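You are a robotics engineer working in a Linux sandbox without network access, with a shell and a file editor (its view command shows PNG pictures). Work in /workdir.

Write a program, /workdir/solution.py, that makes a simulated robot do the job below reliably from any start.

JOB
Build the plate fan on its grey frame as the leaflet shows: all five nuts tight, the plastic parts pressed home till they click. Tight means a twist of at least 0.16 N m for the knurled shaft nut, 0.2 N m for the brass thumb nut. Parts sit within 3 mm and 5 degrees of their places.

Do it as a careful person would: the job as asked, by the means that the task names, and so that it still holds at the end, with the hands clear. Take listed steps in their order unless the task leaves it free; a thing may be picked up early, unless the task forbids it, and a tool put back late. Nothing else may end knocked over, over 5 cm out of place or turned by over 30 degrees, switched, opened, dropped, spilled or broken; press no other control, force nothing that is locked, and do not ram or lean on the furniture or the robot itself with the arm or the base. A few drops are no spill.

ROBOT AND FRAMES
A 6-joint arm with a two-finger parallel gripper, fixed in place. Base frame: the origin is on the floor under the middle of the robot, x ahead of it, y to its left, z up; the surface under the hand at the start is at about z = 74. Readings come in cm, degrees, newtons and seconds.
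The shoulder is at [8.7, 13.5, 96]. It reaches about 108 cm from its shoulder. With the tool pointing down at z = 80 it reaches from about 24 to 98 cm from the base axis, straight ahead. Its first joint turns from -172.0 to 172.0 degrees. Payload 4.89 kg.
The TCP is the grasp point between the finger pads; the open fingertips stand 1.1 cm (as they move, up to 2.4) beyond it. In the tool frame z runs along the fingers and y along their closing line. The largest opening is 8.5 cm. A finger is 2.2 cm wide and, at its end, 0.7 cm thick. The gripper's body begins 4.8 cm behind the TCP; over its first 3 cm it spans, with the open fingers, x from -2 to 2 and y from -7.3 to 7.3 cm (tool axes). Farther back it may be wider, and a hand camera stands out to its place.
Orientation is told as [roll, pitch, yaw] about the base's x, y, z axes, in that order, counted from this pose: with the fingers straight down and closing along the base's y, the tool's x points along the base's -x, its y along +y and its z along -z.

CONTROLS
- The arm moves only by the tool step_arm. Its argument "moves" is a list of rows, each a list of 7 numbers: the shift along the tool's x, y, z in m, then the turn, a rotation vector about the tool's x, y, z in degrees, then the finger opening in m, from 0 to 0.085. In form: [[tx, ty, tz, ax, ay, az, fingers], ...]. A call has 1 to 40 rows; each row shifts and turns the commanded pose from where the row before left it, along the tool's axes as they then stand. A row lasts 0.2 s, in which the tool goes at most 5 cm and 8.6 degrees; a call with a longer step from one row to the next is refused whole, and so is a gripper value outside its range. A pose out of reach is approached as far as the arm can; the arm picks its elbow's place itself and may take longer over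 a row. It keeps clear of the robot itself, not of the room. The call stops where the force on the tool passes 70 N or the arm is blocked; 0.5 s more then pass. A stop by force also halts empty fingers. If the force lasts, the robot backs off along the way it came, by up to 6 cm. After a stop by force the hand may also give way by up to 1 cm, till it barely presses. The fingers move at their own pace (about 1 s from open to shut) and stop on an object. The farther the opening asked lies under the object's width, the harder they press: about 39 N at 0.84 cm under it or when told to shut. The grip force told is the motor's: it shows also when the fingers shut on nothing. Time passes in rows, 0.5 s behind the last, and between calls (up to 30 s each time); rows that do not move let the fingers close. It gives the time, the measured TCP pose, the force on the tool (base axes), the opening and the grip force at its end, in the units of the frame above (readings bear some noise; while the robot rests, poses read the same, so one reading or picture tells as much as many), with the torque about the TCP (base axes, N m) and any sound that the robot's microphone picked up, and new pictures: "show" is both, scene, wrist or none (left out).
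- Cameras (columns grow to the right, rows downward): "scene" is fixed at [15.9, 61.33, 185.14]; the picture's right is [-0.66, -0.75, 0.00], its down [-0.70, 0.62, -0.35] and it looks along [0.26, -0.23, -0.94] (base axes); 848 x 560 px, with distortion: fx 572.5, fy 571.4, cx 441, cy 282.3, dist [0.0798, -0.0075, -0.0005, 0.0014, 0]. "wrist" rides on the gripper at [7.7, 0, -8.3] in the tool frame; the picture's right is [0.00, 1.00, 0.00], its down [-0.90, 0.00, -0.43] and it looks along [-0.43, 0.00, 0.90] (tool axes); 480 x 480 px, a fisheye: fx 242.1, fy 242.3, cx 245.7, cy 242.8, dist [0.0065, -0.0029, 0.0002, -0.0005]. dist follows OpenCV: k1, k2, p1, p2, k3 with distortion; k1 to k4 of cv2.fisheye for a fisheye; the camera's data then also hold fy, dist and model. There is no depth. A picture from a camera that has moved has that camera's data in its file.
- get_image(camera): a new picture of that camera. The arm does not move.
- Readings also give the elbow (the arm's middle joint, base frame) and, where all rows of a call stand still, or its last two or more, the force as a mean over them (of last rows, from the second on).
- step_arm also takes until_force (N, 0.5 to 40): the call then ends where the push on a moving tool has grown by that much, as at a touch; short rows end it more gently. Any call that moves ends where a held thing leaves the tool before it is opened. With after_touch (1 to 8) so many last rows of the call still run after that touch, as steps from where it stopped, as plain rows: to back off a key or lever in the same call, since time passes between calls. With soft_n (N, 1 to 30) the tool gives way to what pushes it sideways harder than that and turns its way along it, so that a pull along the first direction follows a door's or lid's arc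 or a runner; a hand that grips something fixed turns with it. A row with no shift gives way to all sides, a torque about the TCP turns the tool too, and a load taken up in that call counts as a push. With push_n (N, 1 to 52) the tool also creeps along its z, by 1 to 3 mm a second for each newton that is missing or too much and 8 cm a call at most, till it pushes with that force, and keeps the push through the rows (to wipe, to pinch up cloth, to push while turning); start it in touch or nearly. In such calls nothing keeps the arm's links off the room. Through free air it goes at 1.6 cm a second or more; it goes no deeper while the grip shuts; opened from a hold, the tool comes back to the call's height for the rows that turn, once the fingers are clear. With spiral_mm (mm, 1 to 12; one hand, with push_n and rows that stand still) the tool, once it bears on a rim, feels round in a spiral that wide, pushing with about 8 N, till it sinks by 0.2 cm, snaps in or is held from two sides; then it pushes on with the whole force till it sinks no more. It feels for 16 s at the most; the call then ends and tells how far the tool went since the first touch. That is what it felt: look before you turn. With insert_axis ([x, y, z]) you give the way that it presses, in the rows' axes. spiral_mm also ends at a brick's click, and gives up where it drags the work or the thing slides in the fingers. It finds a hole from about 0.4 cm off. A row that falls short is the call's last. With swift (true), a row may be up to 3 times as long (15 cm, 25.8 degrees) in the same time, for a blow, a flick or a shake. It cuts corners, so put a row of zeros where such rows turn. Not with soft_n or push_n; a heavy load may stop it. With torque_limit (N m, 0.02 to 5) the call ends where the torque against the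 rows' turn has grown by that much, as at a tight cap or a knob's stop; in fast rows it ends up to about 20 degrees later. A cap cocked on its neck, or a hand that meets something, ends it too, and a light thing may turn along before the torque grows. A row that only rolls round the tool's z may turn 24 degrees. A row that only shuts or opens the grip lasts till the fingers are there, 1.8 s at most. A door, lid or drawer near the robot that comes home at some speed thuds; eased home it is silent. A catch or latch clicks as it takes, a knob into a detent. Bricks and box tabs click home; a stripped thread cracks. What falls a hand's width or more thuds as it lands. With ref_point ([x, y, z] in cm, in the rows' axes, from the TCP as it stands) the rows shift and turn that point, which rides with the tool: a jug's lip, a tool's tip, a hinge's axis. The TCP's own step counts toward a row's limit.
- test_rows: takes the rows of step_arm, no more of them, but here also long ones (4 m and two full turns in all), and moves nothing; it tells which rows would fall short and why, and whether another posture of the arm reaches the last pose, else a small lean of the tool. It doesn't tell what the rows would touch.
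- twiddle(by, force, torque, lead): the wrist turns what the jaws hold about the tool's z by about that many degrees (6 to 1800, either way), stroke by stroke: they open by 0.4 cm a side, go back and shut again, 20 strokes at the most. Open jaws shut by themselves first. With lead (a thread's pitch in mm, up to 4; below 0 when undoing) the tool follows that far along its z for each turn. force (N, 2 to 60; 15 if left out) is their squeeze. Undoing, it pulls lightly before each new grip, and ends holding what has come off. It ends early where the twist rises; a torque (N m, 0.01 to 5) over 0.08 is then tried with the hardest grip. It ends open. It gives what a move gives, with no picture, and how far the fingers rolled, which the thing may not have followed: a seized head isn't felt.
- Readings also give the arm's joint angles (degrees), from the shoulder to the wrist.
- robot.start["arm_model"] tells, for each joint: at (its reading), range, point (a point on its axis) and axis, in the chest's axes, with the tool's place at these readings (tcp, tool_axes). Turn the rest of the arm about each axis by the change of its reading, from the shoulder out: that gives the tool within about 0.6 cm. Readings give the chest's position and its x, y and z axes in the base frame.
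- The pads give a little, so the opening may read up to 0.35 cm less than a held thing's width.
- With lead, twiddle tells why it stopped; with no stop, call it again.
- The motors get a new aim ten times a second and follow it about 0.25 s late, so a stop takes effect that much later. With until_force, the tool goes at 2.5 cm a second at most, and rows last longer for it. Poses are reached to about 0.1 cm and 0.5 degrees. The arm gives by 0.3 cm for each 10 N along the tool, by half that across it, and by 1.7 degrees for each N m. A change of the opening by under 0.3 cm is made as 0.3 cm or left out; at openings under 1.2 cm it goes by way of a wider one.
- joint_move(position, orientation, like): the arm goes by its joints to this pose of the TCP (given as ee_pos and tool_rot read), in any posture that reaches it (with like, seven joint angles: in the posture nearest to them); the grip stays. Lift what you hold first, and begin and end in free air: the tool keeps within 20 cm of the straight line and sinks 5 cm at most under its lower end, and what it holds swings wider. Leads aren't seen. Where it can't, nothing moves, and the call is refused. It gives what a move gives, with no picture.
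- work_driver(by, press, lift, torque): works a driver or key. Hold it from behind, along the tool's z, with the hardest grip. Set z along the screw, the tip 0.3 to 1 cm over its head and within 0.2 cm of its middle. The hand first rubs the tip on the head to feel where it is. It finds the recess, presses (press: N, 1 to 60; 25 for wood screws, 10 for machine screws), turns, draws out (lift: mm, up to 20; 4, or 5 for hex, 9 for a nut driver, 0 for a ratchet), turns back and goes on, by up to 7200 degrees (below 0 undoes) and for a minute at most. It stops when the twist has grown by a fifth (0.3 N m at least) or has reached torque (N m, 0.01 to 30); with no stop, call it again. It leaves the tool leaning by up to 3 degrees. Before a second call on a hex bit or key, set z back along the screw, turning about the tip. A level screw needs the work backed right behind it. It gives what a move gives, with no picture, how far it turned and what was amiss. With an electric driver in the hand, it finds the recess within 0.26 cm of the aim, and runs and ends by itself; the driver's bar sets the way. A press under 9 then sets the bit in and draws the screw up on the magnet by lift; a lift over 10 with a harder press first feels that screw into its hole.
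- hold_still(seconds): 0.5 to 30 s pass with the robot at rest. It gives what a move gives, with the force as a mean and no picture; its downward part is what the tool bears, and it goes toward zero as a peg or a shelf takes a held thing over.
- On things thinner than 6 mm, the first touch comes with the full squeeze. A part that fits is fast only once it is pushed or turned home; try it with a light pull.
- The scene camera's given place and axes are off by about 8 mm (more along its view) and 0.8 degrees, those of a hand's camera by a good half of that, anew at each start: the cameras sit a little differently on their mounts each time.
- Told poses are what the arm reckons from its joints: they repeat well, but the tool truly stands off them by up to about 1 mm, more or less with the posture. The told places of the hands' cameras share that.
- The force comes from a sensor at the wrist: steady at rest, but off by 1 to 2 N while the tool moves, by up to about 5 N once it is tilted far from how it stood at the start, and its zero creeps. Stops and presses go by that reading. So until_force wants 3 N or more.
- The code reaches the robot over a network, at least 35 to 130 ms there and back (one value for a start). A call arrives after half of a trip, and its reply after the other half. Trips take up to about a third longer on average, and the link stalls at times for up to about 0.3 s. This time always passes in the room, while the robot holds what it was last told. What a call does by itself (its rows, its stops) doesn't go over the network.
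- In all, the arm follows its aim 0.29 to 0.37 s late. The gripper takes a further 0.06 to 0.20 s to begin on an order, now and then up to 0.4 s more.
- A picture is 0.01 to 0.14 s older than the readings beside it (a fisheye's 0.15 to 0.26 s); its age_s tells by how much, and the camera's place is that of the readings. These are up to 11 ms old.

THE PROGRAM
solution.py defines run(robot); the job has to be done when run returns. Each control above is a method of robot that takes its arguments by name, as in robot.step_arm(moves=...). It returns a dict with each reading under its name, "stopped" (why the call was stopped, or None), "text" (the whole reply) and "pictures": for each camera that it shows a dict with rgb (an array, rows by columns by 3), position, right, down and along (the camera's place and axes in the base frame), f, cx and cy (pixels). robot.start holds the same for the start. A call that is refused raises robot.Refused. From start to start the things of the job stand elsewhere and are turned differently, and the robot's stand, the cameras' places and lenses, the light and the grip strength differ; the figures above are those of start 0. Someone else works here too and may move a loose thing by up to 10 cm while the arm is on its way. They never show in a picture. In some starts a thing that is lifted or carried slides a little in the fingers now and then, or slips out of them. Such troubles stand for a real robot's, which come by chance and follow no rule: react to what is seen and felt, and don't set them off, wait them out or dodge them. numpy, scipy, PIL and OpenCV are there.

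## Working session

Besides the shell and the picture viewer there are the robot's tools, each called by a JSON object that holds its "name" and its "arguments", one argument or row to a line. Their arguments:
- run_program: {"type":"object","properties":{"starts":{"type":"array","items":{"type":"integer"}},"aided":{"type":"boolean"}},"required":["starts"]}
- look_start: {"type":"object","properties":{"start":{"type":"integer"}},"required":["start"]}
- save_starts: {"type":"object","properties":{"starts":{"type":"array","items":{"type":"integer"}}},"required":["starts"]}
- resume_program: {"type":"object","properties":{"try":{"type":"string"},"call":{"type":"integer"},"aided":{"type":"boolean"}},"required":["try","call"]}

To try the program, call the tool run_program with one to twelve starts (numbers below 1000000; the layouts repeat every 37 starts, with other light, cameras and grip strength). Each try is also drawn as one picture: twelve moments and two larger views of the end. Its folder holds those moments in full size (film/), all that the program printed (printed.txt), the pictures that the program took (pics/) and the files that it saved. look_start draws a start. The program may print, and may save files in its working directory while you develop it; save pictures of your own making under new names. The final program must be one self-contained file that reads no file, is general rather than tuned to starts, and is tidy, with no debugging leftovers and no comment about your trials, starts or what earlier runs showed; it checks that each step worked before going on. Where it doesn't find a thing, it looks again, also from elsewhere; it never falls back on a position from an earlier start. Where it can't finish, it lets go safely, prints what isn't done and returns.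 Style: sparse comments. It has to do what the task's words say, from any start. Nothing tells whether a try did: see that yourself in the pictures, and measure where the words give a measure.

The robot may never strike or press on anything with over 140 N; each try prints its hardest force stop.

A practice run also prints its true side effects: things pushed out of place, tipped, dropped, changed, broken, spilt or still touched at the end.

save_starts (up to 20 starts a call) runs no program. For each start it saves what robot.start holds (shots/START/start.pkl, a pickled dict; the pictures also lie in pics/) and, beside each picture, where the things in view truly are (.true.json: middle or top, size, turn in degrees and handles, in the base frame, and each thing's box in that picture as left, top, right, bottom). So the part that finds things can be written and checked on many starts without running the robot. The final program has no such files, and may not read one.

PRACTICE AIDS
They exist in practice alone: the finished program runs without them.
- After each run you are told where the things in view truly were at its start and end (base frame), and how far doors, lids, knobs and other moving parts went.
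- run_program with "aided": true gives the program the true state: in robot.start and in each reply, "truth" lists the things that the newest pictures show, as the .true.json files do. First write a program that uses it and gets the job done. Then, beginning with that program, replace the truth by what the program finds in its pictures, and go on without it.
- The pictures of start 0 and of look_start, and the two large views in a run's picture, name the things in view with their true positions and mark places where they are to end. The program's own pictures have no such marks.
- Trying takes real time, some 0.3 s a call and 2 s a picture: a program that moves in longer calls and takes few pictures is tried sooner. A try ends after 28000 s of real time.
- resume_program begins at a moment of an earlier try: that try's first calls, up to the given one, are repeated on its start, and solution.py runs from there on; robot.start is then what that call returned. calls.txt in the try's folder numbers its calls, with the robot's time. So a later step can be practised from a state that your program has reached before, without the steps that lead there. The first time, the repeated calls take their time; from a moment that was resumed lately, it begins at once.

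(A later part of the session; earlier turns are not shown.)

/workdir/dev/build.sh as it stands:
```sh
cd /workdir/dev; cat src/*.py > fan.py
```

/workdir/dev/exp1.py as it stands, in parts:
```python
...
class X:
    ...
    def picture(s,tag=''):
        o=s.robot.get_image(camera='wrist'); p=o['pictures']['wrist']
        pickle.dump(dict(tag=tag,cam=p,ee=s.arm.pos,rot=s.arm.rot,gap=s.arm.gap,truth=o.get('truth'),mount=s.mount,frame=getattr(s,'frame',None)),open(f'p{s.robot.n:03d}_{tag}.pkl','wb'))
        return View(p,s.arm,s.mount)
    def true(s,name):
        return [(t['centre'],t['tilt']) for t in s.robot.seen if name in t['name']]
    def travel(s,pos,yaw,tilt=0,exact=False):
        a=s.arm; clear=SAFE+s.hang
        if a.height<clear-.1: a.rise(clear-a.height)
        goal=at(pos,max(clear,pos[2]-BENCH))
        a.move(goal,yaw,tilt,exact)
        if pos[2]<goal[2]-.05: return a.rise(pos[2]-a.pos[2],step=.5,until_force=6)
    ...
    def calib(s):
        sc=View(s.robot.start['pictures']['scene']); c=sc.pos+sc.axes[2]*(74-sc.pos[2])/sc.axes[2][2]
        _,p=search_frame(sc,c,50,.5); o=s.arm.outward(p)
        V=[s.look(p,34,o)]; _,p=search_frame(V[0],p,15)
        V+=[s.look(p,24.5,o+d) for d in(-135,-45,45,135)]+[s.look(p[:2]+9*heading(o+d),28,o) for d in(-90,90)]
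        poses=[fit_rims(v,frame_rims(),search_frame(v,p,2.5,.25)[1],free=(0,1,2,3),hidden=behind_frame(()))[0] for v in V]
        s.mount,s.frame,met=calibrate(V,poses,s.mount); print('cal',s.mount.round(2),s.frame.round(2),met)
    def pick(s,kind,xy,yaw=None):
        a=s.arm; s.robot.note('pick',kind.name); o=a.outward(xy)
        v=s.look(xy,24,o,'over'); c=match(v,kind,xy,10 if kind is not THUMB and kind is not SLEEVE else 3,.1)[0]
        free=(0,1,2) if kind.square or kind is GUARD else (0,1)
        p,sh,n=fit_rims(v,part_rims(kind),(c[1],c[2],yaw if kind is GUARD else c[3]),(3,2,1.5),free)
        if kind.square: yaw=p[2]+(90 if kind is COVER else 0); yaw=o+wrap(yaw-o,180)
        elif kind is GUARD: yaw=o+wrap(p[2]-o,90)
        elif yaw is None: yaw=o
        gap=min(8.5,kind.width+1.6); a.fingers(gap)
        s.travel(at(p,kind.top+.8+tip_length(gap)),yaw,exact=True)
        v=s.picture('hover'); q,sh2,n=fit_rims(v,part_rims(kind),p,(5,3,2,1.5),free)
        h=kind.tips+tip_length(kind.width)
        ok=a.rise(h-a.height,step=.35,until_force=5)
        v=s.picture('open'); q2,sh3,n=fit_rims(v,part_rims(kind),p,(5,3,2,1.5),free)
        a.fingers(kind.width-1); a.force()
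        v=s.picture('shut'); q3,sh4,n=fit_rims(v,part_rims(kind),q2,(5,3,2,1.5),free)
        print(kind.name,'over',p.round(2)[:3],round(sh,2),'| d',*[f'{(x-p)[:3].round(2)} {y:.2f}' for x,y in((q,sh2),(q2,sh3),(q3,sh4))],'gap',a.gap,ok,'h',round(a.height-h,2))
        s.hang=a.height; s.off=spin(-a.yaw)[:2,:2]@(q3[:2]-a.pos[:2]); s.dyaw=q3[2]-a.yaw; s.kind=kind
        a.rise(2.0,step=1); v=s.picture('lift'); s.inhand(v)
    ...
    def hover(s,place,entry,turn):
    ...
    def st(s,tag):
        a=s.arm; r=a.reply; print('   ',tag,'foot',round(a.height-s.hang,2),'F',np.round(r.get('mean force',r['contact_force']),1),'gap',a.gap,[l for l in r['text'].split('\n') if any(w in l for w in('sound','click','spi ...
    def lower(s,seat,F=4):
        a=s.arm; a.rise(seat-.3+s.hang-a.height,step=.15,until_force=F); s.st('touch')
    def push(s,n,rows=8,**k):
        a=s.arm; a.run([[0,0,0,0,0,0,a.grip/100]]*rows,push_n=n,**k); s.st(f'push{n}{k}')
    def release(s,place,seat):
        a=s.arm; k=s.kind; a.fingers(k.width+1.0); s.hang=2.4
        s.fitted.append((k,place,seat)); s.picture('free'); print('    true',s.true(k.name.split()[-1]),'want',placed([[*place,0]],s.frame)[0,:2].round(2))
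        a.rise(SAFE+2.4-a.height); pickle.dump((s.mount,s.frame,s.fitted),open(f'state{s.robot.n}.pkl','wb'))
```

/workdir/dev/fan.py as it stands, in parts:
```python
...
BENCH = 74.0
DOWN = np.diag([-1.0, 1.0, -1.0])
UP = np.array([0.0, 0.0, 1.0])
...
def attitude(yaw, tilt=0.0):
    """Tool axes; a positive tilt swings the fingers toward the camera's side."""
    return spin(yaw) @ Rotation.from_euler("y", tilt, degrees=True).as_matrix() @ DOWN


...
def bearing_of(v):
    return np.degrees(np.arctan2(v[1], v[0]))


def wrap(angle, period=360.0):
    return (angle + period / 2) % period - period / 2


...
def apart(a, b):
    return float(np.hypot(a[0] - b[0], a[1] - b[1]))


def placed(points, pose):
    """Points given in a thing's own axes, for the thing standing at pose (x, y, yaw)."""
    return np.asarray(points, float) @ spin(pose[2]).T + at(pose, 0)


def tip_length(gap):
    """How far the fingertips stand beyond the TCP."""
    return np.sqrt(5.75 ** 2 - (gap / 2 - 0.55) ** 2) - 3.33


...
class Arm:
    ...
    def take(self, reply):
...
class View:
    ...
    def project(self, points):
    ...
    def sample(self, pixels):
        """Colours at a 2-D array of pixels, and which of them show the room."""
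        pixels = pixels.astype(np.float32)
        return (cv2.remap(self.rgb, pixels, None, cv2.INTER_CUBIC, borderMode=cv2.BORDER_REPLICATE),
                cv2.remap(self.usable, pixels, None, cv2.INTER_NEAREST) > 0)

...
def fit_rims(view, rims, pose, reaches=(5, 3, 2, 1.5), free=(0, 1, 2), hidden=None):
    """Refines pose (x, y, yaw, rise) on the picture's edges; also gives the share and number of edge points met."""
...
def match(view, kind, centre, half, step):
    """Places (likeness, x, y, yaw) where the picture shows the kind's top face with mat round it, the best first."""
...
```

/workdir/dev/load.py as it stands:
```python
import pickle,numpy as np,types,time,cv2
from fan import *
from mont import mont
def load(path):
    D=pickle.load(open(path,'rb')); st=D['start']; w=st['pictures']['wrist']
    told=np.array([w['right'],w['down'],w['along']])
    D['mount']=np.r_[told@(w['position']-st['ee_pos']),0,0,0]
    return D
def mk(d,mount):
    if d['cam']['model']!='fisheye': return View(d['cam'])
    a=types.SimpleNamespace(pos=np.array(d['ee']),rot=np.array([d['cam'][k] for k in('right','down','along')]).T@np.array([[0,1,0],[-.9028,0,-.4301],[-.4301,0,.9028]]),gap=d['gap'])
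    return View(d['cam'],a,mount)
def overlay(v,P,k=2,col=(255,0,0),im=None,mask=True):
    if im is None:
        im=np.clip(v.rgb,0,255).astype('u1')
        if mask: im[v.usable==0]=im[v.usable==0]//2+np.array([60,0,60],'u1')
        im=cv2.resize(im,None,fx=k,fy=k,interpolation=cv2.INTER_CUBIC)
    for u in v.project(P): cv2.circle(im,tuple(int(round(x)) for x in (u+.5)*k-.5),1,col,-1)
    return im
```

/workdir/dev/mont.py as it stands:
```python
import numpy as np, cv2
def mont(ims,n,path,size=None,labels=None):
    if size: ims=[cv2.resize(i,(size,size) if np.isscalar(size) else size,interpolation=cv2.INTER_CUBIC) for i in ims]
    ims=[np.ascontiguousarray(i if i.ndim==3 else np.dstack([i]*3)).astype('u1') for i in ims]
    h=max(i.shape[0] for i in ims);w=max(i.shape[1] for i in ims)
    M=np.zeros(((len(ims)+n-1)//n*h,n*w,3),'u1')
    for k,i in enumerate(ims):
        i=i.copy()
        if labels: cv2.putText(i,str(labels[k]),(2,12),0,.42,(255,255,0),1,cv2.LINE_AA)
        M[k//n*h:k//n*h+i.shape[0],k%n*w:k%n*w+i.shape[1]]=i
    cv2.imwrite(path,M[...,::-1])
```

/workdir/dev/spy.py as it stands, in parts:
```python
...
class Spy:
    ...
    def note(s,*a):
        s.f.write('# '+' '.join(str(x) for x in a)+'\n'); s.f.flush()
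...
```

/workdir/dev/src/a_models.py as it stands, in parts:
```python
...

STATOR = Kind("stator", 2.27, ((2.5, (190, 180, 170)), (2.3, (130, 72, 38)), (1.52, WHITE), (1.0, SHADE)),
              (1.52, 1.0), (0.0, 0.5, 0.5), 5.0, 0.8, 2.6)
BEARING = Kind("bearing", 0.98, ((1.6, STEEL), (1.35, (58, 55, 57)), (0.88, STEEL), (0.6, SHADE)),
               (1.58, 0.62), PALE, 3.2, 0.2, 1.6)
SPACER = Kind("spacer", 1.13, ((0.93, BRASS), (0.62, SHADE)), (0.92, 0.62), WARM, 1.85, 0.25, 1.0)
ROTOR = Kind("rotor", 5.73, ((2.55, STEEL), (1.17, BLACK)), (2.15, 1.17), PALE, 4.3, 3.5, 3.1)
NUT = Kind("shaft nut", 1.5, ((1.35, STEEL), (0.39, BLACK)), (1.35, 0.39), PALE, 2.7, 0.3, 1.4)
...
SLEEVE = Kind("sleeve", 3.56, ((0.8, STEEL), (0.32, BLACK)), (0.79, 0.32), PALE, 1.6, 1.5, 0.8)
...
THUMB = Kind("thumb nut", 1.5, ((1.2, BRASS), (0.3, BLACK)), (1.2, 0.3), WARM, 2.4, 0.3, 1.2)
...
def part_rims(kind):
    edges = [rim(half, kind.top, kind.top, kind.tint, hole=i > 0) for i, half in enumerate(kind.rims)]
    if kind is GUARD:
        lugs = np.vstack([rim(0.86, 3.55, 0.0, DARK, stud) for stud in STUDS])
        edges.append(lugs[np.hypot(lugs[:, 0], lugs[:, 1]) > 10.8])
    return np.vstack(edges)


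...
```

View /workdir/dev/a.png

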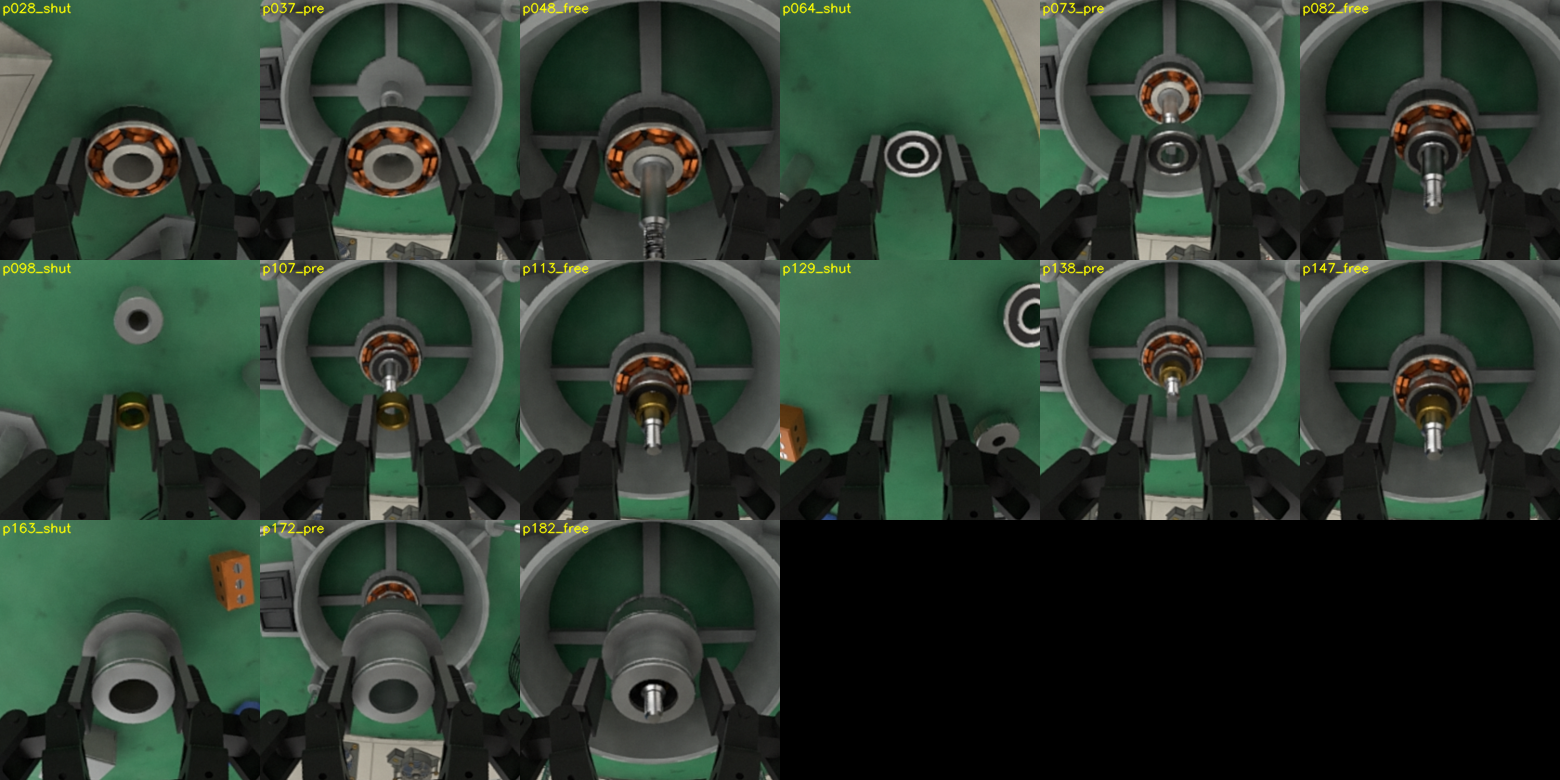

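```bash
cd /workdir; cat > solution.py <<'E'
import sys
sys.path.insert(0,'/workdir/dev')
def run(robot):
    from fan import Arm,np,Rotation,attitude,UP
    a=Arm(robot); w=robot.start['pictures']['wrist']
    T=lambda w:np.array([w['right'],w['down'],w['along']]).T
    C=DOWN=attitude(0).T@T(w)
    cp,cr=a.pos.copy(),attitude(0)
    def go(poses,tag,**k):
        nonlocal cp,cr
        rows=[]
        for p,r in poses:
            rows.append([float(v) for v in (*(cr.T@(p-cp)/100),*Rotation.from_matrix(cr.T@r).as_rotvec(degrees=True),.085)]); cp,cr=p,r
        o=a.take(robot.step_arm(moves=rows,show='wrist',**k)); R=T(o['pictures']['wrist'])@C.T
        print(tag,(a.pos-cp).round(2),Rotation.from_matrix(R@cr.T).as_rotvec(degrees=True).round(2),Rotation.from_matrix(a.rot@cr.T).as_rotvec(degrees=True).round(1))
    def line(p,yaw,n,y0):
        return [(cp+(p-cp)*t,attitude(y0+(yaw-y0)*t)) for t in np.arange(1,n+1)/n]
    P=np.array([52.,40,100]); go(line(P,60,12,0),'far'); R=attitude(60)
    go([(P,R)]*3,'stay')
    go([(P+.7*UP,R),(P+.35*UP,R),(P,R),(P,R)],'hop')
    go([(P-UP*.5*i,R) for i in range(1,9)],'down'); P=P-4*UP
    for d in (.03,.03,.03,.03,.03):
        P=P+(d,0,0); go([(P+.7*UP,R),(P+.35*UP,R),(P,R),(P,R)],'hop x')
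    for d in (.2,.2,.2):
        R=Rotation.from_euler('x',d,degrees=True).as_matrix()@R; go([(P+.7*UP,R),(P+.35*UP,R),(P,R),(P,R)],'hop rx')
    R=attitude(60)
    go([(P,attitude(63)),(P,attitude(61.5)),(P,R),(P,R)],'yawhop')
    go([(P+UP,attitude(63)),(P+.5*UP,attitude(61.5)),(P,R),(P,R)],'yawhop+')
    go([(P-UP*.15*i,R) for i in range(1,9)],'slow',until_force=5); P=P-1.2*UP
    go([(P-UP*.05*i,R) for i in range(1,9)],'slower',until_force=5); P=P-.4*UP
    P=np.array([70.,-10,95]); go(line(P,-30,14,60),'far'); R=attitude(-30)
    go([(P+.7*UP,R),(P+.35*UP,R),(P,R),(P,R)],'hop')
    go([(P-UP*.5*i,R) for i in range(1,9)],'down'); P=P-4*UP
    go([(P+UP,attitude(-27)),(P+.5*UP,attitude(-28.5)),(P,R),(P,R)],'yawhop+')
E
```

```text
(no output)
```

{"name": "run_program", "arguments": {
  "starts": [0],
  "aided": true
}}

```text
start 0: the program ran to its end; ended at 38 s after 20 calls; force stops 0; side effects: none; picture: runs/009_start0/film.png
truly, at the start (base frame, cm): plate fan frame middle [52.4, 38.9, 79.5], turned -90.0 degrees; small stator middle [67.8, 27.6, 75.2], turned 156.0 degrees; sealed bearing middle [32.4, 67.3, 74.5], turned 96.0 degrees; sealed bearing middle [35.0, 18.6, 74.5], turned -179.0 degrees; brass spacer middle [41.5, 57.7, 74.6], turned 90.0 degrees; small rotor middle [40.8, 3.7, 76.9], turned -118.0 degrees; guard sleeve middle [35.6, 57.8, 75.8], turned 22.0 degrees; guard sleeve middle [34.1, 44.0, 75.8], turned 156.0 degrees; guard sleeve middle [31.2, 48.3, 75.8], turned 102.0 degrees; guard sleeve middle [39.3, 64.8, 75.8], turned 145.0 degrees; small wire guard middle [59.5, 66.3, 76.5], turned -1.0 degrees; knurled shaft nut middle [35.9, 23.8, 74.8], turned 87.0 degrees; blue impeller middle [57.3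, 14.1, 75.6], turned -88.0 degrees; white nose cap middle [65.0, -6.7, 75.0], turned 142.0 degrees; terminal block middle [38.1, 10.9, 75.1], turned -179.0 degrees; small capacitor middle [34.3, 30.1, 75.3], turned 166.0 degrees
truly, at the end (base frame, cm): plate fan frame middle [52.4, 38.9, 79.5], turned -90.0 degrees; small stator middle [67.8, 27.6, 75.2], turned 156.0 degrees; sealed bearing middle [32.4, 67.3, 74.5], turned 96.0 degrees; sealed bearing middle [35.0, 18.6, 74.5], turned -179.0 degrees; brass spacer middle [41.5, 57.7, 74.6], turned 90.0 degrees; small rotor middle [40.8, 3.7, 76.9], turned -118.0 degrees; guard sleeve middle [35.6, 57.8, 75.8], turned 22.0 degrees; guard sleeve middle [34.1, 44.0, 75.8], turned 156.0 degrees; guard sleeve middle [31.2, 48.3, 75.8], turned 102.0 degrees; guard sleeve middle [39.3, 64.8, 75.8], turned 145.0 degrees; small wire guard middle [59.5, 66.3, 76.5], turned -1.0 degrees; knurled shaft nut middle [35.9, 23.8, 74.8], turned 87.0 degrees; blue impeller middle [57.3, 14.1, 75.6], turned -88.0 degrees; white nose cap middle [65.0, -6.7, 75.0], turned 142.0 degrees; terminal block middle [38.1, 10.9, 75.1], turned -179.0 degrees; small capacitor middle [34.3, 30.1, 75.3], turned 166.0 degrees
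far [-0.01  0.07 -0.01] [0.16 0.08 0.08] [0.  0.1 0.1]
stay [ 0.    0.03 -0.01] [0.22 0.08 0.04] [0.2 0.1 0.1]
hop [-0.01  0.02 -0.05] [0.22 0.09 0.04] [0.2 0.1 0.1]
down [-0.04  0.02 -0.02] [0.22 0.08 0.05] [0.2 0.1 0.1]
hop x [ 0.    0.07 -0.03] [0.23 0.08 0.04] [0.2 0.1 0.1]
hop x [ 0.03 -0.02 -0.02] [0.21 0.09 0.06] [0.2 0.1 0.1]
hop x [-0.01 -0.02  0.01] [0.22 0.09 0.06] [0.2 0.1 0.1]
hop x [-0.01  0.03 -0.02] [0.21 0.09 0.06] [0.2 0.1 0.1]
hop x [ 0.04 -0.05 -0.03] [0.23 0.08 0.05] [0.2 0.1 0.1]
hop rx [ 0.08  0.   -0.03] [0.03 0.08 0.05] [-0.   0.1  0.1]
hop rx [ 0.06 -0.01 -0.03] [-0.18  0.09  0.05] [-0.2  0.1  0.1]
hop rx [ 0.05 -0.02 -0.04] [0.16 0.12 0.05] [0.1 0.2 0.1]
yawhop [ 0.04 -0.02 -0.04] [-0.03  0.1   0.1 ] [-0.   0.1  0.1]
yawhop+ [ 0.04 -0.03  0.02] [-0.01  0.08 -0.08] [-0.   0.1 -0.1]
slow [ 0.03 -0.01 -0.01] [-0.01  0.11 -0.09] [-0.   0.1 -0.1]
slower [ 0.02 -0.02  0.  ] [-0.    0.1  -0.07] [-0.   0.1 -0.1]
far [ 0.05 -0.02 -0.05] [0.16 0.17 0.03] [0.2 0.2 0.1]
hop [ 0.04  0.02 -0.12] [0.03 0.11 0.18] [0.1 0.2 0.2]
down [ 0.07  0.   -0.07] [0.02 0.13 0.18] [0.1 0.2 0.2]
yawhop+ [ 0.07  0.02 -0.07] [-0.01  0.04  0.05] [0.  0.1 0.1]
```

```bash
cd /workdir/dev; cat > src/b_arm.py <<'E'
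class Arm:
    """The arm's readings, and its aim: the commanded pose, from which rows are counted."""
    UPPER_AND_FORE, WRIST, HAND, SIDE = 81.7, 10.0, 24.2, 13.3

    def __init__(self, robot):
        self.robot = robot
        self.axis = np.add(robot.start["chest position"], robot.start["arm_model"]["point"][0])
        self.grip = min(robot.start["finger_gap"], 8.5)
        self.aim, self.aim_rot = np.zeros(3), np.eye(3)
        self.take(robot.start)

    def take(self, reply):
        self.reply = reply
        self.pos = np.array(reply["ee_pos"], float)
        self.rot = Rotation.from_euler("xyz", reply["tool_rot"], degrees=True).as_matrix() @ DOWN
        self.gap = reply["finger_gap"]
        joints = reply["joint angles"]
        rough = joints[0] - joints[-1]
        self.yaw = rough + wrap(reply["tool_rot"][2] - rough)
        self.tilt = reply["tool_rot"][1]
        if np.linalg.norm(self.pos - self.aim) > 0.2:
            self.aim = self.pos
        if np.degrees(Rotation.from_matrix(self.rot.T @ self.aim_rot).magnitude()) > 0.45:
            self.aim_rot = self.rot
        return reply

    @property
    def height(self):
        return self.pos[2] - BENCH

    def outward(self, xy):
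        """The first joint's angle with the tool over xy."""
        v = np.asarray(xy[:2]) - self.axis[:2]
        return bearing_of(v) - np.degrees(np.arcsin(min(1.0, self.SIDE / np.hypot(*v))))

    def slack(self, pos, yaw=0.0, tilt=0.0):
        """How much farther the arm could stretch at this pose."""
        flange = pos - self.HAND * attitude(yaw, tilt)[:, 2] - self.axis
        along = np.sqrt(max(flange[0] ** 2 + flange[1] ** 2 - self.SIDE ** 2, 0.0))
        lean = np.radians(tilt)
        return self.UPPER_AND_FORE - np.hypot(along - self.WRIST * np.cos(lean), flange[2] - self.WRIST * np.sin(lean))

    def roll(self, xy, yaw):
        """The last joint's angle at this place and yaw."""
        return wrap(self.outward(xy) - yaw)

    def run(self, poses, **options):
        """Through these poses; False if something stopped it."""
        for i in range(0, len(poses), 40):
            rows = []
            for pos, rot in poses[i:i + 40]:
                turn = Rotation.from_matrix(self.aim_rot.T @ rot).as_rotvec(degrees=True)
                rows.append([float(v) for v in (*(self.aim_rot.T @ (pos - self.aim) / 100), *turn, self.grip / 100)])
                self.aim, self.aim_rot = pos, rot
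            if self.take(self.robot.step_arm(moves=rows, **options))["stopped"]:
                return False
        return True

    def line(self, pos, yaw, tilt, step=4.0):
        count = int(max(np.linalg.norm(pos - self.aim) / step, np.hypot(yaw - self.yaw, tilt - self.tilt) / 7.0)) + 1
        poses = []
        for t in np.arange(1, count + 1) / count:
            poses.append((self.aim + t * (pos - self.aim),
                          attitude(self.yaw + t * (yaw - self.yaw), self.tilt + t * (tilt - self.tilt))))
        return poses

    def move(self, pos, yaw, tilt=0.0, exact=False):
        """Through free air. It lands from a little above, which takes the arm out of its dead band."""
        yaw = self.outward(pos) - self.roll(pos, yaw)
        rot, goal = attitude(yaw, tilt), pos
        for _ in range(5):
            if not self.run(self.line(goal + 0.6 * UP, yaw, tilt) + [(goal + 0.3 * UP, rot), (goal, rot), (goal, rot)]):
                return False
            miss = (pos - self.pos) * (1, 1, 0.4)
            if np.linalg.norm(miss) < (0.035 if exact else 0.3) and self.aim_rot is rot:
                break
            goal = goal + 0.6 * (pos - self.pos) if self.aim is goal else pos
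        return np.linalg.norm(miss) < 0.3

    def rise(self, by, step=4.0, **options):
        """Straight up or down."""
        count = int(abs(by) / step) + 1
        return self.run([(self.aim + by * UP * (i + 1) / count, self.aim_rot) for i in range(count)], **options)

    def stay(self, rows=1, **options):
        return self.run([(self.aim, self.aim_rot)] * rows, **options)

    def fingers(self, gap):
        self.grip = float(np.clip(gap, 0.0, 8.5))
        self.stay()

    def force(self):
        reply = self.take(self.robot.hold_still(seconds=0.5))
        return np.array(reply.get("mean force", reply["contact_force"]), float)


E
sed -i 's/STATOR = Kind("stator", 2.27/STATOR = Kind("stator", 2.38/; s/ROTOR = Kind("rotor", 5.73/ROTOR = Kind("rotor", 5.68/' src/a_models.py
sh build.sh
python3 - <<'E'
s=open('exp1.py').read()
s=s.replace("a.run([[0,0,0,0,0,0,a.grip/100]]*rows,push_n=n,**k)","a.stay(rows,push_n=n,**k)")
s=s.replace("""q,sh2,n=fit_rims(v,part_rims(kind),p,(5,3,2,1.5),free)
""","""q,sh2,n=fit_rims(v,part_rims(kind),p,(5,3,2,1.5),free)
        if sh2<.2: print('moved'); return s.pick(kind,xy,y0)
""").replace("a=s.arm; s.robot.note('pick',kind.name);","a=s.arm; y0=yaw; s.robot.note('pick',kind.name);")
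s=s.replace("c=match(v,kind,xy,10 if kind is not THUMB and kind is not SLEEVE else 3,.1)[0]","c=min([c for c in match(v,kind,xy,13,.1) if c[0]>.8] or match(v,kind,xy,13,.1)[:1],key=lambda c:apart(c[1:3],xy))")
s=s.replace("""        a=s.arm; a.rise(seat-.3+s.hang-a.height,step=.15,until_force=F); s.st('touch')""","""        a=s.arm; f0=a.force()
        for i in range(4):
            ok=a.rise(seat-.3+s.hang-a.height,step=.15,until_force=F); s.st('touch')
            if ok or a.height-s.hang<seat+.15 or a.force()[2]-f0[2]>2: break""")
s=s.replace("[l for l in r['text'].split('\\n') if any(w in l for w in('sound','click','spiral','felt','twist','sank','rolled'))]","[l[:200] for l in r['text'].split('\\n') if not l.startswith(('time','ee_pos','tool_rot','contact_force','moment','finger_gap','grasp_force','joint','elbow','chest','mean force','truth','stopped in'))]")
s+='''    def twiddle(s,**k):
        a=s.arm; a.take(s.robot.twiddle(**k)); a.grip=a.gap; s.st(f'tw{k} yaw {a.yaw:.0f} M {a.reply["moment"]}')
'''
open('exp1.py','w').write(s)
E
cat > ../solution.py <<'E'
import sys
sys.path.insert(0,'/workdir/dev')
def run(robot):
    from exp1 import X,STATOR,BEARING,SPACER,ROTOR,NUT,np,wrap
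    x=X(robot); x.calib()
    for k,xy,entry,seat,yaw in ((STATOR,(67.8,27.6),7.8,.55,120),(BEARING,(32.4,67.3),7.8,3.2,None),(SPACER,(41.5,57.7),7.8,4.2,0),(BEARING,(35,18.6),7.8,5.4,None),(ROTOR,(40.8,3.7),7.8,.75,None)):
        x.pick(k,xy,yaw); x.hover((0,0),entry,90); x.lower(seat)
        x.push(8); x.release((0,0),seat)
    x.pick(NUT,(35.9,23.8)); x.hover((0,0),7.8,90); x.lower(6.4); x.push(4)
    x.robot.note('before twiddle')
    for i in range(3):
        x.twiddle(by=720,lead=1.25,torque=.22); x.picture('tw'); print(x.true('nut'))
    x.release((0,0),6.4)
E
```

```text
(no output)
```

{"name": "run_program", "arguments": {
  "starts": [0],
  "aided": true
}}

```text
start 0: the program ran to its end; ended at 552 s after 236 calls; force stops 0; side effects: none; picture: runs/010_start0/film.png
truly, at the start (base frame, cm): plate fan frame middle [52.4, 38.9, 79.5], turned -90.0 degrees; small stator middle [67.8, 27.6, 75.2], turned 156.0 degrees; sealed bearing middle [32.4, 67.3, 74.5], turned 96.0 degrees; sealed bearing middle [35.0, 18.6, 74.5], turned -179.0 degrees; brass spacer middle [41.5, 57.7, 74.6], turned 90.0 degrees; small rotor middle [40.8, 3.7, 76.9], turned -118.0 degrees; guard sleeve middle [35.6, 57.8, 75.8], turned 22.0 degrees; guard sleeve middle [34.1, 44.0, 75.8], turned 156.0 degrees; guard sleeve middle [31.2, 48.3, 75.8], turned 102.0 degrees; guard sleeve middle [39.3, 64.8, 75.8], turned 145.0 degrees; small wire guard middle [59.5, 66.3, 76.5], turned -1.0 degrees; knurled shaft nut middle [35.9, 23.8, 74.8], turned 87.0 degrees; blue impeller middle [57.3, 14.1, 75.6], turned -88.0 degrees; white nose cap middle [65.0, -6.7, 75.0], turned 142.0 degrees; terminal block middle [38.1, 10.9, 75.1], turned -179.0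 degrees; small capacitor middle [34.3, 30.1, 75.3], turned 166.0 degrees
truly, at the end (base frame, cm): plate fan frame middle [52.4, 38.8, 79.5], turned -90.0 degrees; small rotor middle [52.3, 41.9, 77.8], turned -101.0 degrees; guard sleeve middle [35.6, 57.8, 75.8], turned 22.0 degrees; guard sleeve middle [34.1, 44.0, 75.8], turned 156.0 degrees; guard sleeve middle [31.2, 48.3, 75.8], turned 102.0 degrees; guard sleeve middle [39.3, 64.8, 75.8], turned 145.0 degrees; small wire guard middle [59.5, 66.3, 76.5], turned -1.0 degrees; knurled shaft nut middle [52.4, 41.9, 81.2], turned 81.0 degrees; blue impeller middle [57.3, 14.1, 75.6], turned -88.0 degrees; white nose cap middle [65.0, -6.7, 75.0], turned 142.0 degrees; terminal block middle [38.1, 10.9, 75.1], turned -179.0 degrees; small capacitor middle [34.3, 30.1, 75.3], turned 166.0 degrees; terminal cover middle [51.3, -5.2, 75.9], turned -134.0 degrees; brass thumb nut middle [34.3, 81.6, 74.8], turned 15.0 degrees; brass thumb nut middle [32.9, 35.2, 74.8], turned 105.0 degrees; brass thumb nut middle [56.0, 83.1, 74.8], turned -113.0 degrees
71 gap 1.89 True h -0.02
   inhand [-0.01 -0.01] [-0.011  0.021] 0.0 0.45 17
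   inhand [-0.01 -0.01] [-0.005 -0.011] 0.0 0.54 19
   frame d [-0.02   0.007  0.014] 0.87 314
    touch foot 4.2 F [ 0.1 -0.2  1.2] gap 1.89 []
    push8{} foot 4.2 F [-1.1 -0.9  7. ] gap 1.89 []
    true [([52.4, 42.0, 78.8], 0)] want [52.35 42.  ]
bearing over [35.02 18.52  0.  ] 1.0 | d [-0.02  0.01  0.  ] 0.73 [-0.03  0.01  0.  ] 0.68 [-0.02  0.05  0.  ] 0.74 gap 3.15 True h 0.02
   inhand [-0.01 -0.01] [-0.003 -0.028] 0.0 0.56 27
   inhand [-0.01 -0.01] [-0.021  0.013] 0.0 0.64 30
   frame d [ 0.026 -0.024 -0.006] 0.88 329
    touch foot 5.37 F [-0.4  0.4  1.1] gap 3.15 []
    push8{} foot 5.36 F [-1.6 -0.2  6.8] gap 3.15 []
    true [([52.4, 42.0, 77.7], 0), ([52.4, 42.0, 79.9], 0)] want [52.37 41.97]
rotor over [40.8   3.71  0.  ] 0.43 | d [0.09 0.01 0.  ] 0.43 [0.12 0.   0.  ] 0.44 [ 0.13 -0.03  0.  ] 0.55 gap 4.12 True h 0.01
   inhand [0.05 0.01] [-0.01   0.015] 0.0 0.53 31
   inhand [0.05 0.01] [0.001 0.016] 0.0 0.55 32
   frame d [ 0.022 -0.036 -0.068] 0.91 347
    touch foot 3.88 F [ 1.5  1.3 -1.8] gap 4.12 []
    touch foot 3.73 F [ 1.2  1.5 -1.2] gap 4.12 []
    touch foot 1.8 F [ 0.   0.6 -1.5] gap 4.12 []
    touch foot 0.95 F [ 0.9  0.6 -0.8] gap 4.12 []
    push8{} foot 0.93 F [0.4 0.6 5.2] gap 4.12 []
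    true [([52.3, 41.9, 77.8], 0)] want [52.4  41.94]
shaft nut over [35.85 23.8   0.  ] 1.0 | d [0.   0.03 0.  ] 0.70 [0.02 0.01 0.  ] 0.66 [ 0.03 -0.01  0.  ] 0.62 gap 2.73 True h -0.01
   inhand [-0.03  0.  ] [-0.007  0.009] 0.0 0.38 16
   inhand [-0.03  0.  ] [-0.008 -0.002] 0.0 0.5 21
   frame d [-0.06   0.033  0.056] 0.89 328
    touch foot 7.2 F [-0.3  0.6  0.6] gap 2.73 []
    touch foot 7.2 F [-0.2  0.3  1.1] gap 2.73 []
    touch foot 7.2 F [-0.1  0.6  0.7] gap 2.73 []
    touch foot 7.2 F [-0.1  0.5  0.7] gap 2.73 []
    push4{} foot 7.2 F [-0.8  0.2  3.6] gap 2.73 []
    tw{'by': 720, 'lead': 1.25, 'torque': 0.22} yaw 0 M [-0.13, -0.06, 0.02] foot 6.96 F [-0.3  1.1  0.6] gap 4.12 ['fingers rolled: 720.0', 'strokes: 6']
[([52.4, 41.9, 81.7], 0)]
    tw{'by': 720, 'lead': 1.25, 'torque': 0.22} yaw 1 M [0.0, -0.07, 0.01] foot 6.8 F [-0.6  0.4  0.5] gap 4.12 ['fingers rolled: 720.0', 'strokes: 6']
[([52.4, 41.9, 81.4], 0)]
    tw{'by': 720, 'lead': 1.25, 'torque': 0.22} yaw 61 M [-0.11, -0.07, 0.02] foot 6.53 F [-0.3  0.9  0.7] gap 4.12 ['fingers rolled: 720.0', 'strokes: 6']
[([52.4, 41.9, 81.2], 0)]
    true [([52.4, 41.9, 81.2], 0)] want [52.34 41.97]
```

```bash
cd /workdir/runs/010_start0; grep -v -E "inhand" printed.txt | head -22| cut -c1-200; ls state*
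```

```text
cal [ -0.12  -3.52 -10.46  -0.5    0.2    0.21] [ 52.36  41.98 270.32] 0.9455607476635514
stator over [67.79 27.58  0.  ] 1.0 | d [0.01 0.01 0.  ] 1.00 [0.01 0.01 0.  ] 0.99 [0.06 0.04 0.  ] 1.00 gap 5.12 True h 0.03
   frame d [0.02  0.018 0.089] 0.92 324
    touch foot 0.66 F [ 0.1 -0.1 -1.3] gap 5.12 []
    push8{} foot 0.63 F [-0.8  0.4  5.7] gap 5.12 []
    true [([52.4, 42.0, 75.8], 0)] want [52.38 42.  ]
bearing over [32.38 67.22  0.  ] 1.0 | d [0.02 0.02 0.  ] 0.83 [-0.01  0.01  0.  ] 0.83 [-0.01  0.02  0.  ] 0.79 gap 3.15 True h 0.02
   frame d [-0.01  -0.004 -0.017] 0.87 325
    touch foot 3.22 F [ 0.3 -0.2  1.2] gap 3.15 []
    push8{} foot 3.22 F [-1.2 -1.1  7.1] gap 3.15 []
    true [([52.4, 42.0, 77.7], 0), ([35.0, 18.6, 74.5], 0)] want [52.37 41.99]
spacer over [41.46 57.71  0.  ] 1.0 | d [-0.02 -0.03  0.  ] 0.81 [-0.01  0.01  0.  ] 0.78 [-0.02 -0.03  0.  ] 0.71 gap 1.89 True h -0.02
   frame d [-0.02   0.007  0.014] 0.87 314
    touch foot 4.2 F [ 0.1 -0.2  1.2] gap 1.89 []
    push8{} foot 4.2 F [-1.1 -0.9  7. ] gap 1.89 []
    true [([52.4, 42.0, 78.8], 0)] want [52.35 42.  ]
bearing over [35.02 18.52  0.  ] 1.0 | d [-0.02  0.01  0.  ] 0.73 [-0.03  0.01  0.  ] 0.68 [-0.02  0.05  0.  ] 0.74 gap 3.15 True h 0.02
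   frame d [ 0.026 -0.024 -0.006] 0.88 329
    touch foot 5.37 F [-0.4  0.4  1.1] gap 3.15 []
    push8{} foot 5.36 F [-1.6 -0.2  6.8] gap 3.15 []
    true [([52.4, 42.0, 77.7], 0), ([52.4, 42.0, 79.9], 0)] want [52.37 41.97]
rotor over [40.8   3.71  0.  ] 0.43 | d [0.09 0.01 0.  ] 0.43 [0.12 0.   0.  ] 0.44 [ 0.13 -0.03  0.  ] 0.55 gap 4.12 True h 0.01
state110.pkl
state144.pkl
state184.pkl
state236.pkl
state47.pkl
state76.pkl
```

```bash
cd /workdir; cat > solution.py <<'E'
import sys,pickle
sys.path.insert(0,'/workdir/dev')
def run(robot):
    from exp1 import X,NUT,IMPELLER,CAP,np,wrap,at,tip_length
    import exp1
    st=pickle.load(open('/workdir/runs/010_start0/state236.pkl','rb'))
    x=X(robot,st); a=x.arm
    a.fingers(3.8); x.hang=.3+tip_length(2.7)
    x.travel(at(x.frame,6.5+x.hang),x.frame[2]+90,exact=True)
    for i in range(2):
        x.twiddle(by=720,lead=1.25,torque=.22); x.picture('tw'); print(x.true('nut'),x.true('frame'))
    x.hang=2.4; a.rise(8)
    x.pick(IMPELLER,(57.3,14.1)); x.hover((0,0),8.0,90); x.lower(3.0)
    for n in (6,10,15,20,25): x.push(n)
    x.release((0,0),3.4)
    x.pick(CAP,(65,-6.7)); x.hover((0,0),8.0,90); x.lower(6.0)
    for n in (6,10,15,20,25): x.push(n)
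    x.release((0,0),6.5)
E
```

```text
(no output)
```

{"name": "resume_program", "arguments": {
  "try": "010_start0",
  "call": 236,
  "aided": true
}}

```text
start 0: the program ran to its end; ended at 716 s after 89 calls; force stops 0; side effects: none; picture: runs/011_start0/film.png
truly, at the start (base frame, cm): plate fan frame middle [52.4, 38.9, 79.5], turned -90.0 degrees; small stator middle [67.8, 27.6, 75.2], turned 156.0 degrees; sealed bearing middle [32.4, 67.3, 74.5], turned 96.0 degrees; sealed bearing middle [35.0, 18.6, 74.5], turned -179.0 degrees; brass spacer middle [41.5, 57.7, 74.6], turned 90.0 degrees; small rotor middle [40.8, 3.7, 76.9], turned -118.0 degrees; guard sleeve middle [35.6, 57.8, 75.8], turned 22.0 degrees; guard sleeve middle [34.1, 44.0, 75.8], turned 156.0 degrees; guard sleeve middle [31.2, 48.3, 75.8], turned 102.0 degrees; guard sleeve middle [39.3, 64.8, 75.8], turned 145.0 degrees; small wire guard middle [59.5, 66.3, 76.5], turned -1.0 degrees; knurled shaft nut middle [35.9, 23.8, 74.8], turned 87.0 degrees; blue impeller middle [57.3, 14.1, 75.6], turned -88.0 degrees; white nose cap middle [65.0, -6.7, 75.0], turned 142.0 degrees; terminal block middle [38.1, 10.9, 75.1], turned -179.0 degrees; small capacitor middle [34.3, 30.1, 75.3], turned 166.0 degrees
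truly, at the end (base frame, cm): plate fan frame middle [52.4, 38.8, 79.5], turned -90.0 degrees; small rotor middle [52.4, 41.9, 77.8], turned -101.0 degrees; guard sleeve middle [35.6, 57.8, 75.8], turned 22.0 degrees; guard sleeve middle [34.1, 44.0, 75.8], turned 156.0 degrees; guard sleeve middle [31.2, 48.3, 75.8], turned 102.0 degrees; guard sleeve middle [39.3, 64.8, 75.8], turned 145.0 degrees; small wire guard middle [59.5, 66.3, 76.5], turned -1.0 degrees; blue impeller middle [52.4, 41.8, 79.1], turned -88.0 degrees; white nose cap middle [52.4, 41.9, 81.7], turned 163.0 degrees; terminal block middle [38.1, 10.9, 75.1], turned -179.0 degrees; small capacitor middle [34.3, 30.1, 75.3], turned 166.0 degrees; terminal cover middle [51.3, -5.2, 75.9], turned -134.0 degrees; brass thumb nut middle [34.3, 81.6, 74.8], turned 15.0 degrees; brass thumb nut middle [32.9, 35.2, 74.8], turned 105.0 degrees; brass thumb nut middle [56.0, 83.1, 74.8], turned -113.0 degrees; brass thumb nut middle [43.4, 90.8, 74.8], turned -9.0 degrees
    tw{'by': 720, 'lead': 1.25, 'torque': 0.22} yaw -4 M [-0.1, 0.02, 0.02] foot 6.55 F [0.4 1.  0.3] gap 4.07 ['fingers rolled: 0.0', 'strokes: 2', 'stopped: the twist at the wrist rose to the torque asked for']
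[([52.4, 41.9, 81.2], 0)] [([52.4, 38.8, 79.5], 0)]
    tw{'by': 720, 'lead': 1.25, 'torque': 0.22} yaw -8 M [-0.09, -0.08, 0.03] foot 6.56 F [-0.4  0.8  0.4] gap 4.07 ['fingers rolled: 0.0', 'strokes: 2', 'stopped: the twist at the wrist rose to the torque asked for']
[([52.4, 41.9, 81.2], 0)] [([52.4, 38.8, 79.5], 0)]
impeller over [57.29 14.24  0.  ] 0.97 | d [0.03 0.01 0.  ] 0.60 [0.05 0.01 0.  ] 0.65 [ 0.05 -0.03  0.  ] 0.65 gap 5.21 True h 0.04
   inhand [0. 0.] [-0.006 -0.   ] 0.0 0.61 47
   inhand [0. 0.] [0.007 0.005] 0.0 0.58 45
   frame d [ 0.032 -0.082 -0.043] 0.86 131
    touch foot 3.65 F [-0.8  0.7  1.6] gap 5.21 []
    touch foot 3.65 F [-0.8  0.7  1.4] gap 5.21 []
    touch foot 3.65 F [-0.7  0.6  1.7] gap 5.21 []
    touch foot 3.65 F [-0.5  0.9  1.7] gap 5.21 []
    push6{} foot 3.64 F [-1.6  0.4  5.1] gap 5.21 []
    push10{} foot 3.63 F [-2.6 -0.1  9.2] gap 5.21 []
    push15{} foot 3.62 F [-3.6 -0.6 14.1] gap 5.21 []
    push20{} foot 3.55 F [-3.8 -0.8 18.2] gap 5.21 []
    push25{} foot 2.93 F [-2.2 -1.  20. ] gap 5.21 []
    true [([52.4, 41.8, 79.3], 0)] want [52.37 41.89]
nose cap over [65.01 -6.73  0.  ] 1.0 | d [-0.    0.01  0.  ] 0.67 [-0.01  0.    0.  ] 0.63 [-0.   -0.01  0.  ] 0.52 gap 5.21 True h 0.08
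   inhand [0.1  0.01] [ 0.004 -0.001] 0.0 0.48 16
   inhand [0.1  0.01] [0.015 0.009] 0.0 0.55 18
   frame d [ 0.003  0.026 -0.012] 0.92 303
    touch foot 6.99 F [-0.7  0.5  2. ] gap 5.21 []
    touch foot 6.98 F [-0.6  0.6  2.2] gap 5.21 []
    touch foot 6.98 F [-0.7  0.4  2.7] gap 5.21 []
    touch foot 6.98 F [-0.7  0.4  2.2] gap 5.21 []
    push6{} foot 6.97 F [-1.2  0.3  5.3] gap 5.21 []
    push10{} foot 6.95 F [-1.3  0.6  9.2] gap 5.21 []
    push15{} foot 6.83 F [-1.8  0.4 13.3] gap 5.21 ['heard: snap']
    push20{} foot 6.63 F [-2.3 -0.2 17.6] gap 5.17 []
    push25{} foot 6.23 F [-2.1 -1.4 21.8] gap 5.17 ['heard: snap']
    true [([52.4, 41.9, 81.7], 0), ([34.3, 30.1, 75.3], 0)] want [52.37 41.91]
```

```bash
cd /workdir/dev; grep -n -E "push_n|# pick" ../runs/011_start0/log.txt | cut -c1-150 | head -20; cat > t_box.py <<'E'
from load import *
M=pickle.load(open('mounts.pkl','rb'))
ims=[]
for h in (0.7,1.1,1.4):
    acc=[]
    for s in M:
        D=load(f'../runs/007_start{s}/data.pkl'); m,pose=M[s]
        for d in D['data']:
            if d['tag'] in('cal','cal2'):
                v=mk(d,m); t=np.arange(-200,201)*.025; X,Y=np.meshgrid(t+13,t,indexing='ij')
                P=placed(np.dstack([X,Y,0*X+h]),pose); rgb,ok=v.sample(v.project(P))
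                if ok.mean()>.98: acc.append((apart(v.pos,P[200,200]),rgb))
    acc.sort(key=lambda a:a[0]); print([round(a[0]) for a in acc][:30])
    for im in (np.mean([a[1] for a in acc[:5]],0),np.mean([a[1] for a in acc],0)):
        im=np.clip(im*2.0,0,255).astype('u1').copy()
        for k in range(0,401,40): im[k,:8]=im[:8,k]=(255,0,0); im[k,197:203]=im[197:203,k]=(255,0,0)
        ims.append(im)
mont(ims[0::2]+ims[1::2],3,'a.png')
E
python3 t_box.py
```

```text
11:# pick impeller
42:41 step 8 {'push_n': 6} p[52.38, 41.93, 8.23] r[0.0, 0.0, 0.3] F[-1.6, 0.4, 5.1] M[-0.11, -0.12, 0.04] g5.21/33.3 | joints allow a turn about the t
43:42 step 8 {'push_n': 10} p[52.38, 41.93, 8.22] r[0.0, 0.0, 0.3] F[-2.6, -0.1, 9.2] M[-0.16, -0.11, 0.03] g5.21/33.6 | joints allow a turn about the
44:43 step 8 {'push_n': 15} p[52.39, 41.94, 8.21] r[0.0, -0.1, 0.3] F[-3.6, -0.6, 14.1] M[-0.15, -0.06, 0.02] g5.21/33.1 | joints allow a turn about t
45:44 step 8 {'push_n': 20} p[52.43, 41.93, 8.14] r[0.3, -0.2, 0.3] F[-3.8, -0.8, 18.2] M[-0.05, -0.04, 0.02] g5.21/33.6 | joints allow a turn about t
46:45 step 8 {'push_n': 25} p[52.47, 41.91, 7.52] r[0.2, -0.3, 0.3] F[-2.2, -1.0, 20.0] M[-0.1, -0.09, 0.04] g5.21/34.6 | joints allow a turn about th
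50:# pick nose cap
84:82 step 8 {'push_n': 6} p[52.29, 41.9, 9.39] r[0.1, 0.1, 0.3] F[-1.2, 0.3, 5.3] M[-0.05, -0.11, 0.03] g5.21/31.5 | joints allow a turn about the to
85:83 step 8 {'push_n': 10} p[52.32, 41.89, 9.37] r[0.2, 0.0, 0.3] F[-1.3, 0.6, 9.2] M[-0.04, -0.13, 0.03] g5.21/32.5 | joints allow a turn about the 
86:84 step 8 {'push_n': 15} p[52.32, 41.92, 9.25] r[0.1, -0.2, 0.3] F[-1.8, 0.4, 13.3] M[-0.07, -0.2, 0.03] g5.21/32.2 | joints allow a turn about the
87:85 step 8 {'push_n': 20} p[52.36, 41.91, 9.05] r[0.2, -0.1, 0.2] F[-2.3, -0.2, 17.6] M[-0.07, -0.08, -0.01] g5.17/32.0 | joints allow a turn about 
88:86 step 8 {'push_n': 25} p[52.29, 41.92, 8.65] r[0.1, -0.2, 0.2] F[-2.1, -1.4, 21.8] M[-0.24, -0.05, 0.0] g5.17/31.4 | joints allow a turn about th
[3, 4, 6, 6, 7, 11, 12, 12, 12, 12, 12, 13, 13, 13, 13, 13, 13, 13, 13, 13, 13, 13, 13, 13, 13, 13, 13, 13, 13, 13]
[3, 4, 6, 6, 7, 11, 12, 12, 12, 12, 12, 13, 13, 13, 13, 13, 13, 13, 13, 13, 13, 13, 13, 13, 13, 13, 13, 13, 13, 13]
[3, 4, 6, 6, 7, 11, 12, 12, 12, 12, 12, 13, 13, 13, 13, 13, 13, 13, 13, 13, 13, 13, 13, 13, 13, 13, 13, 13, 13, 13]
```

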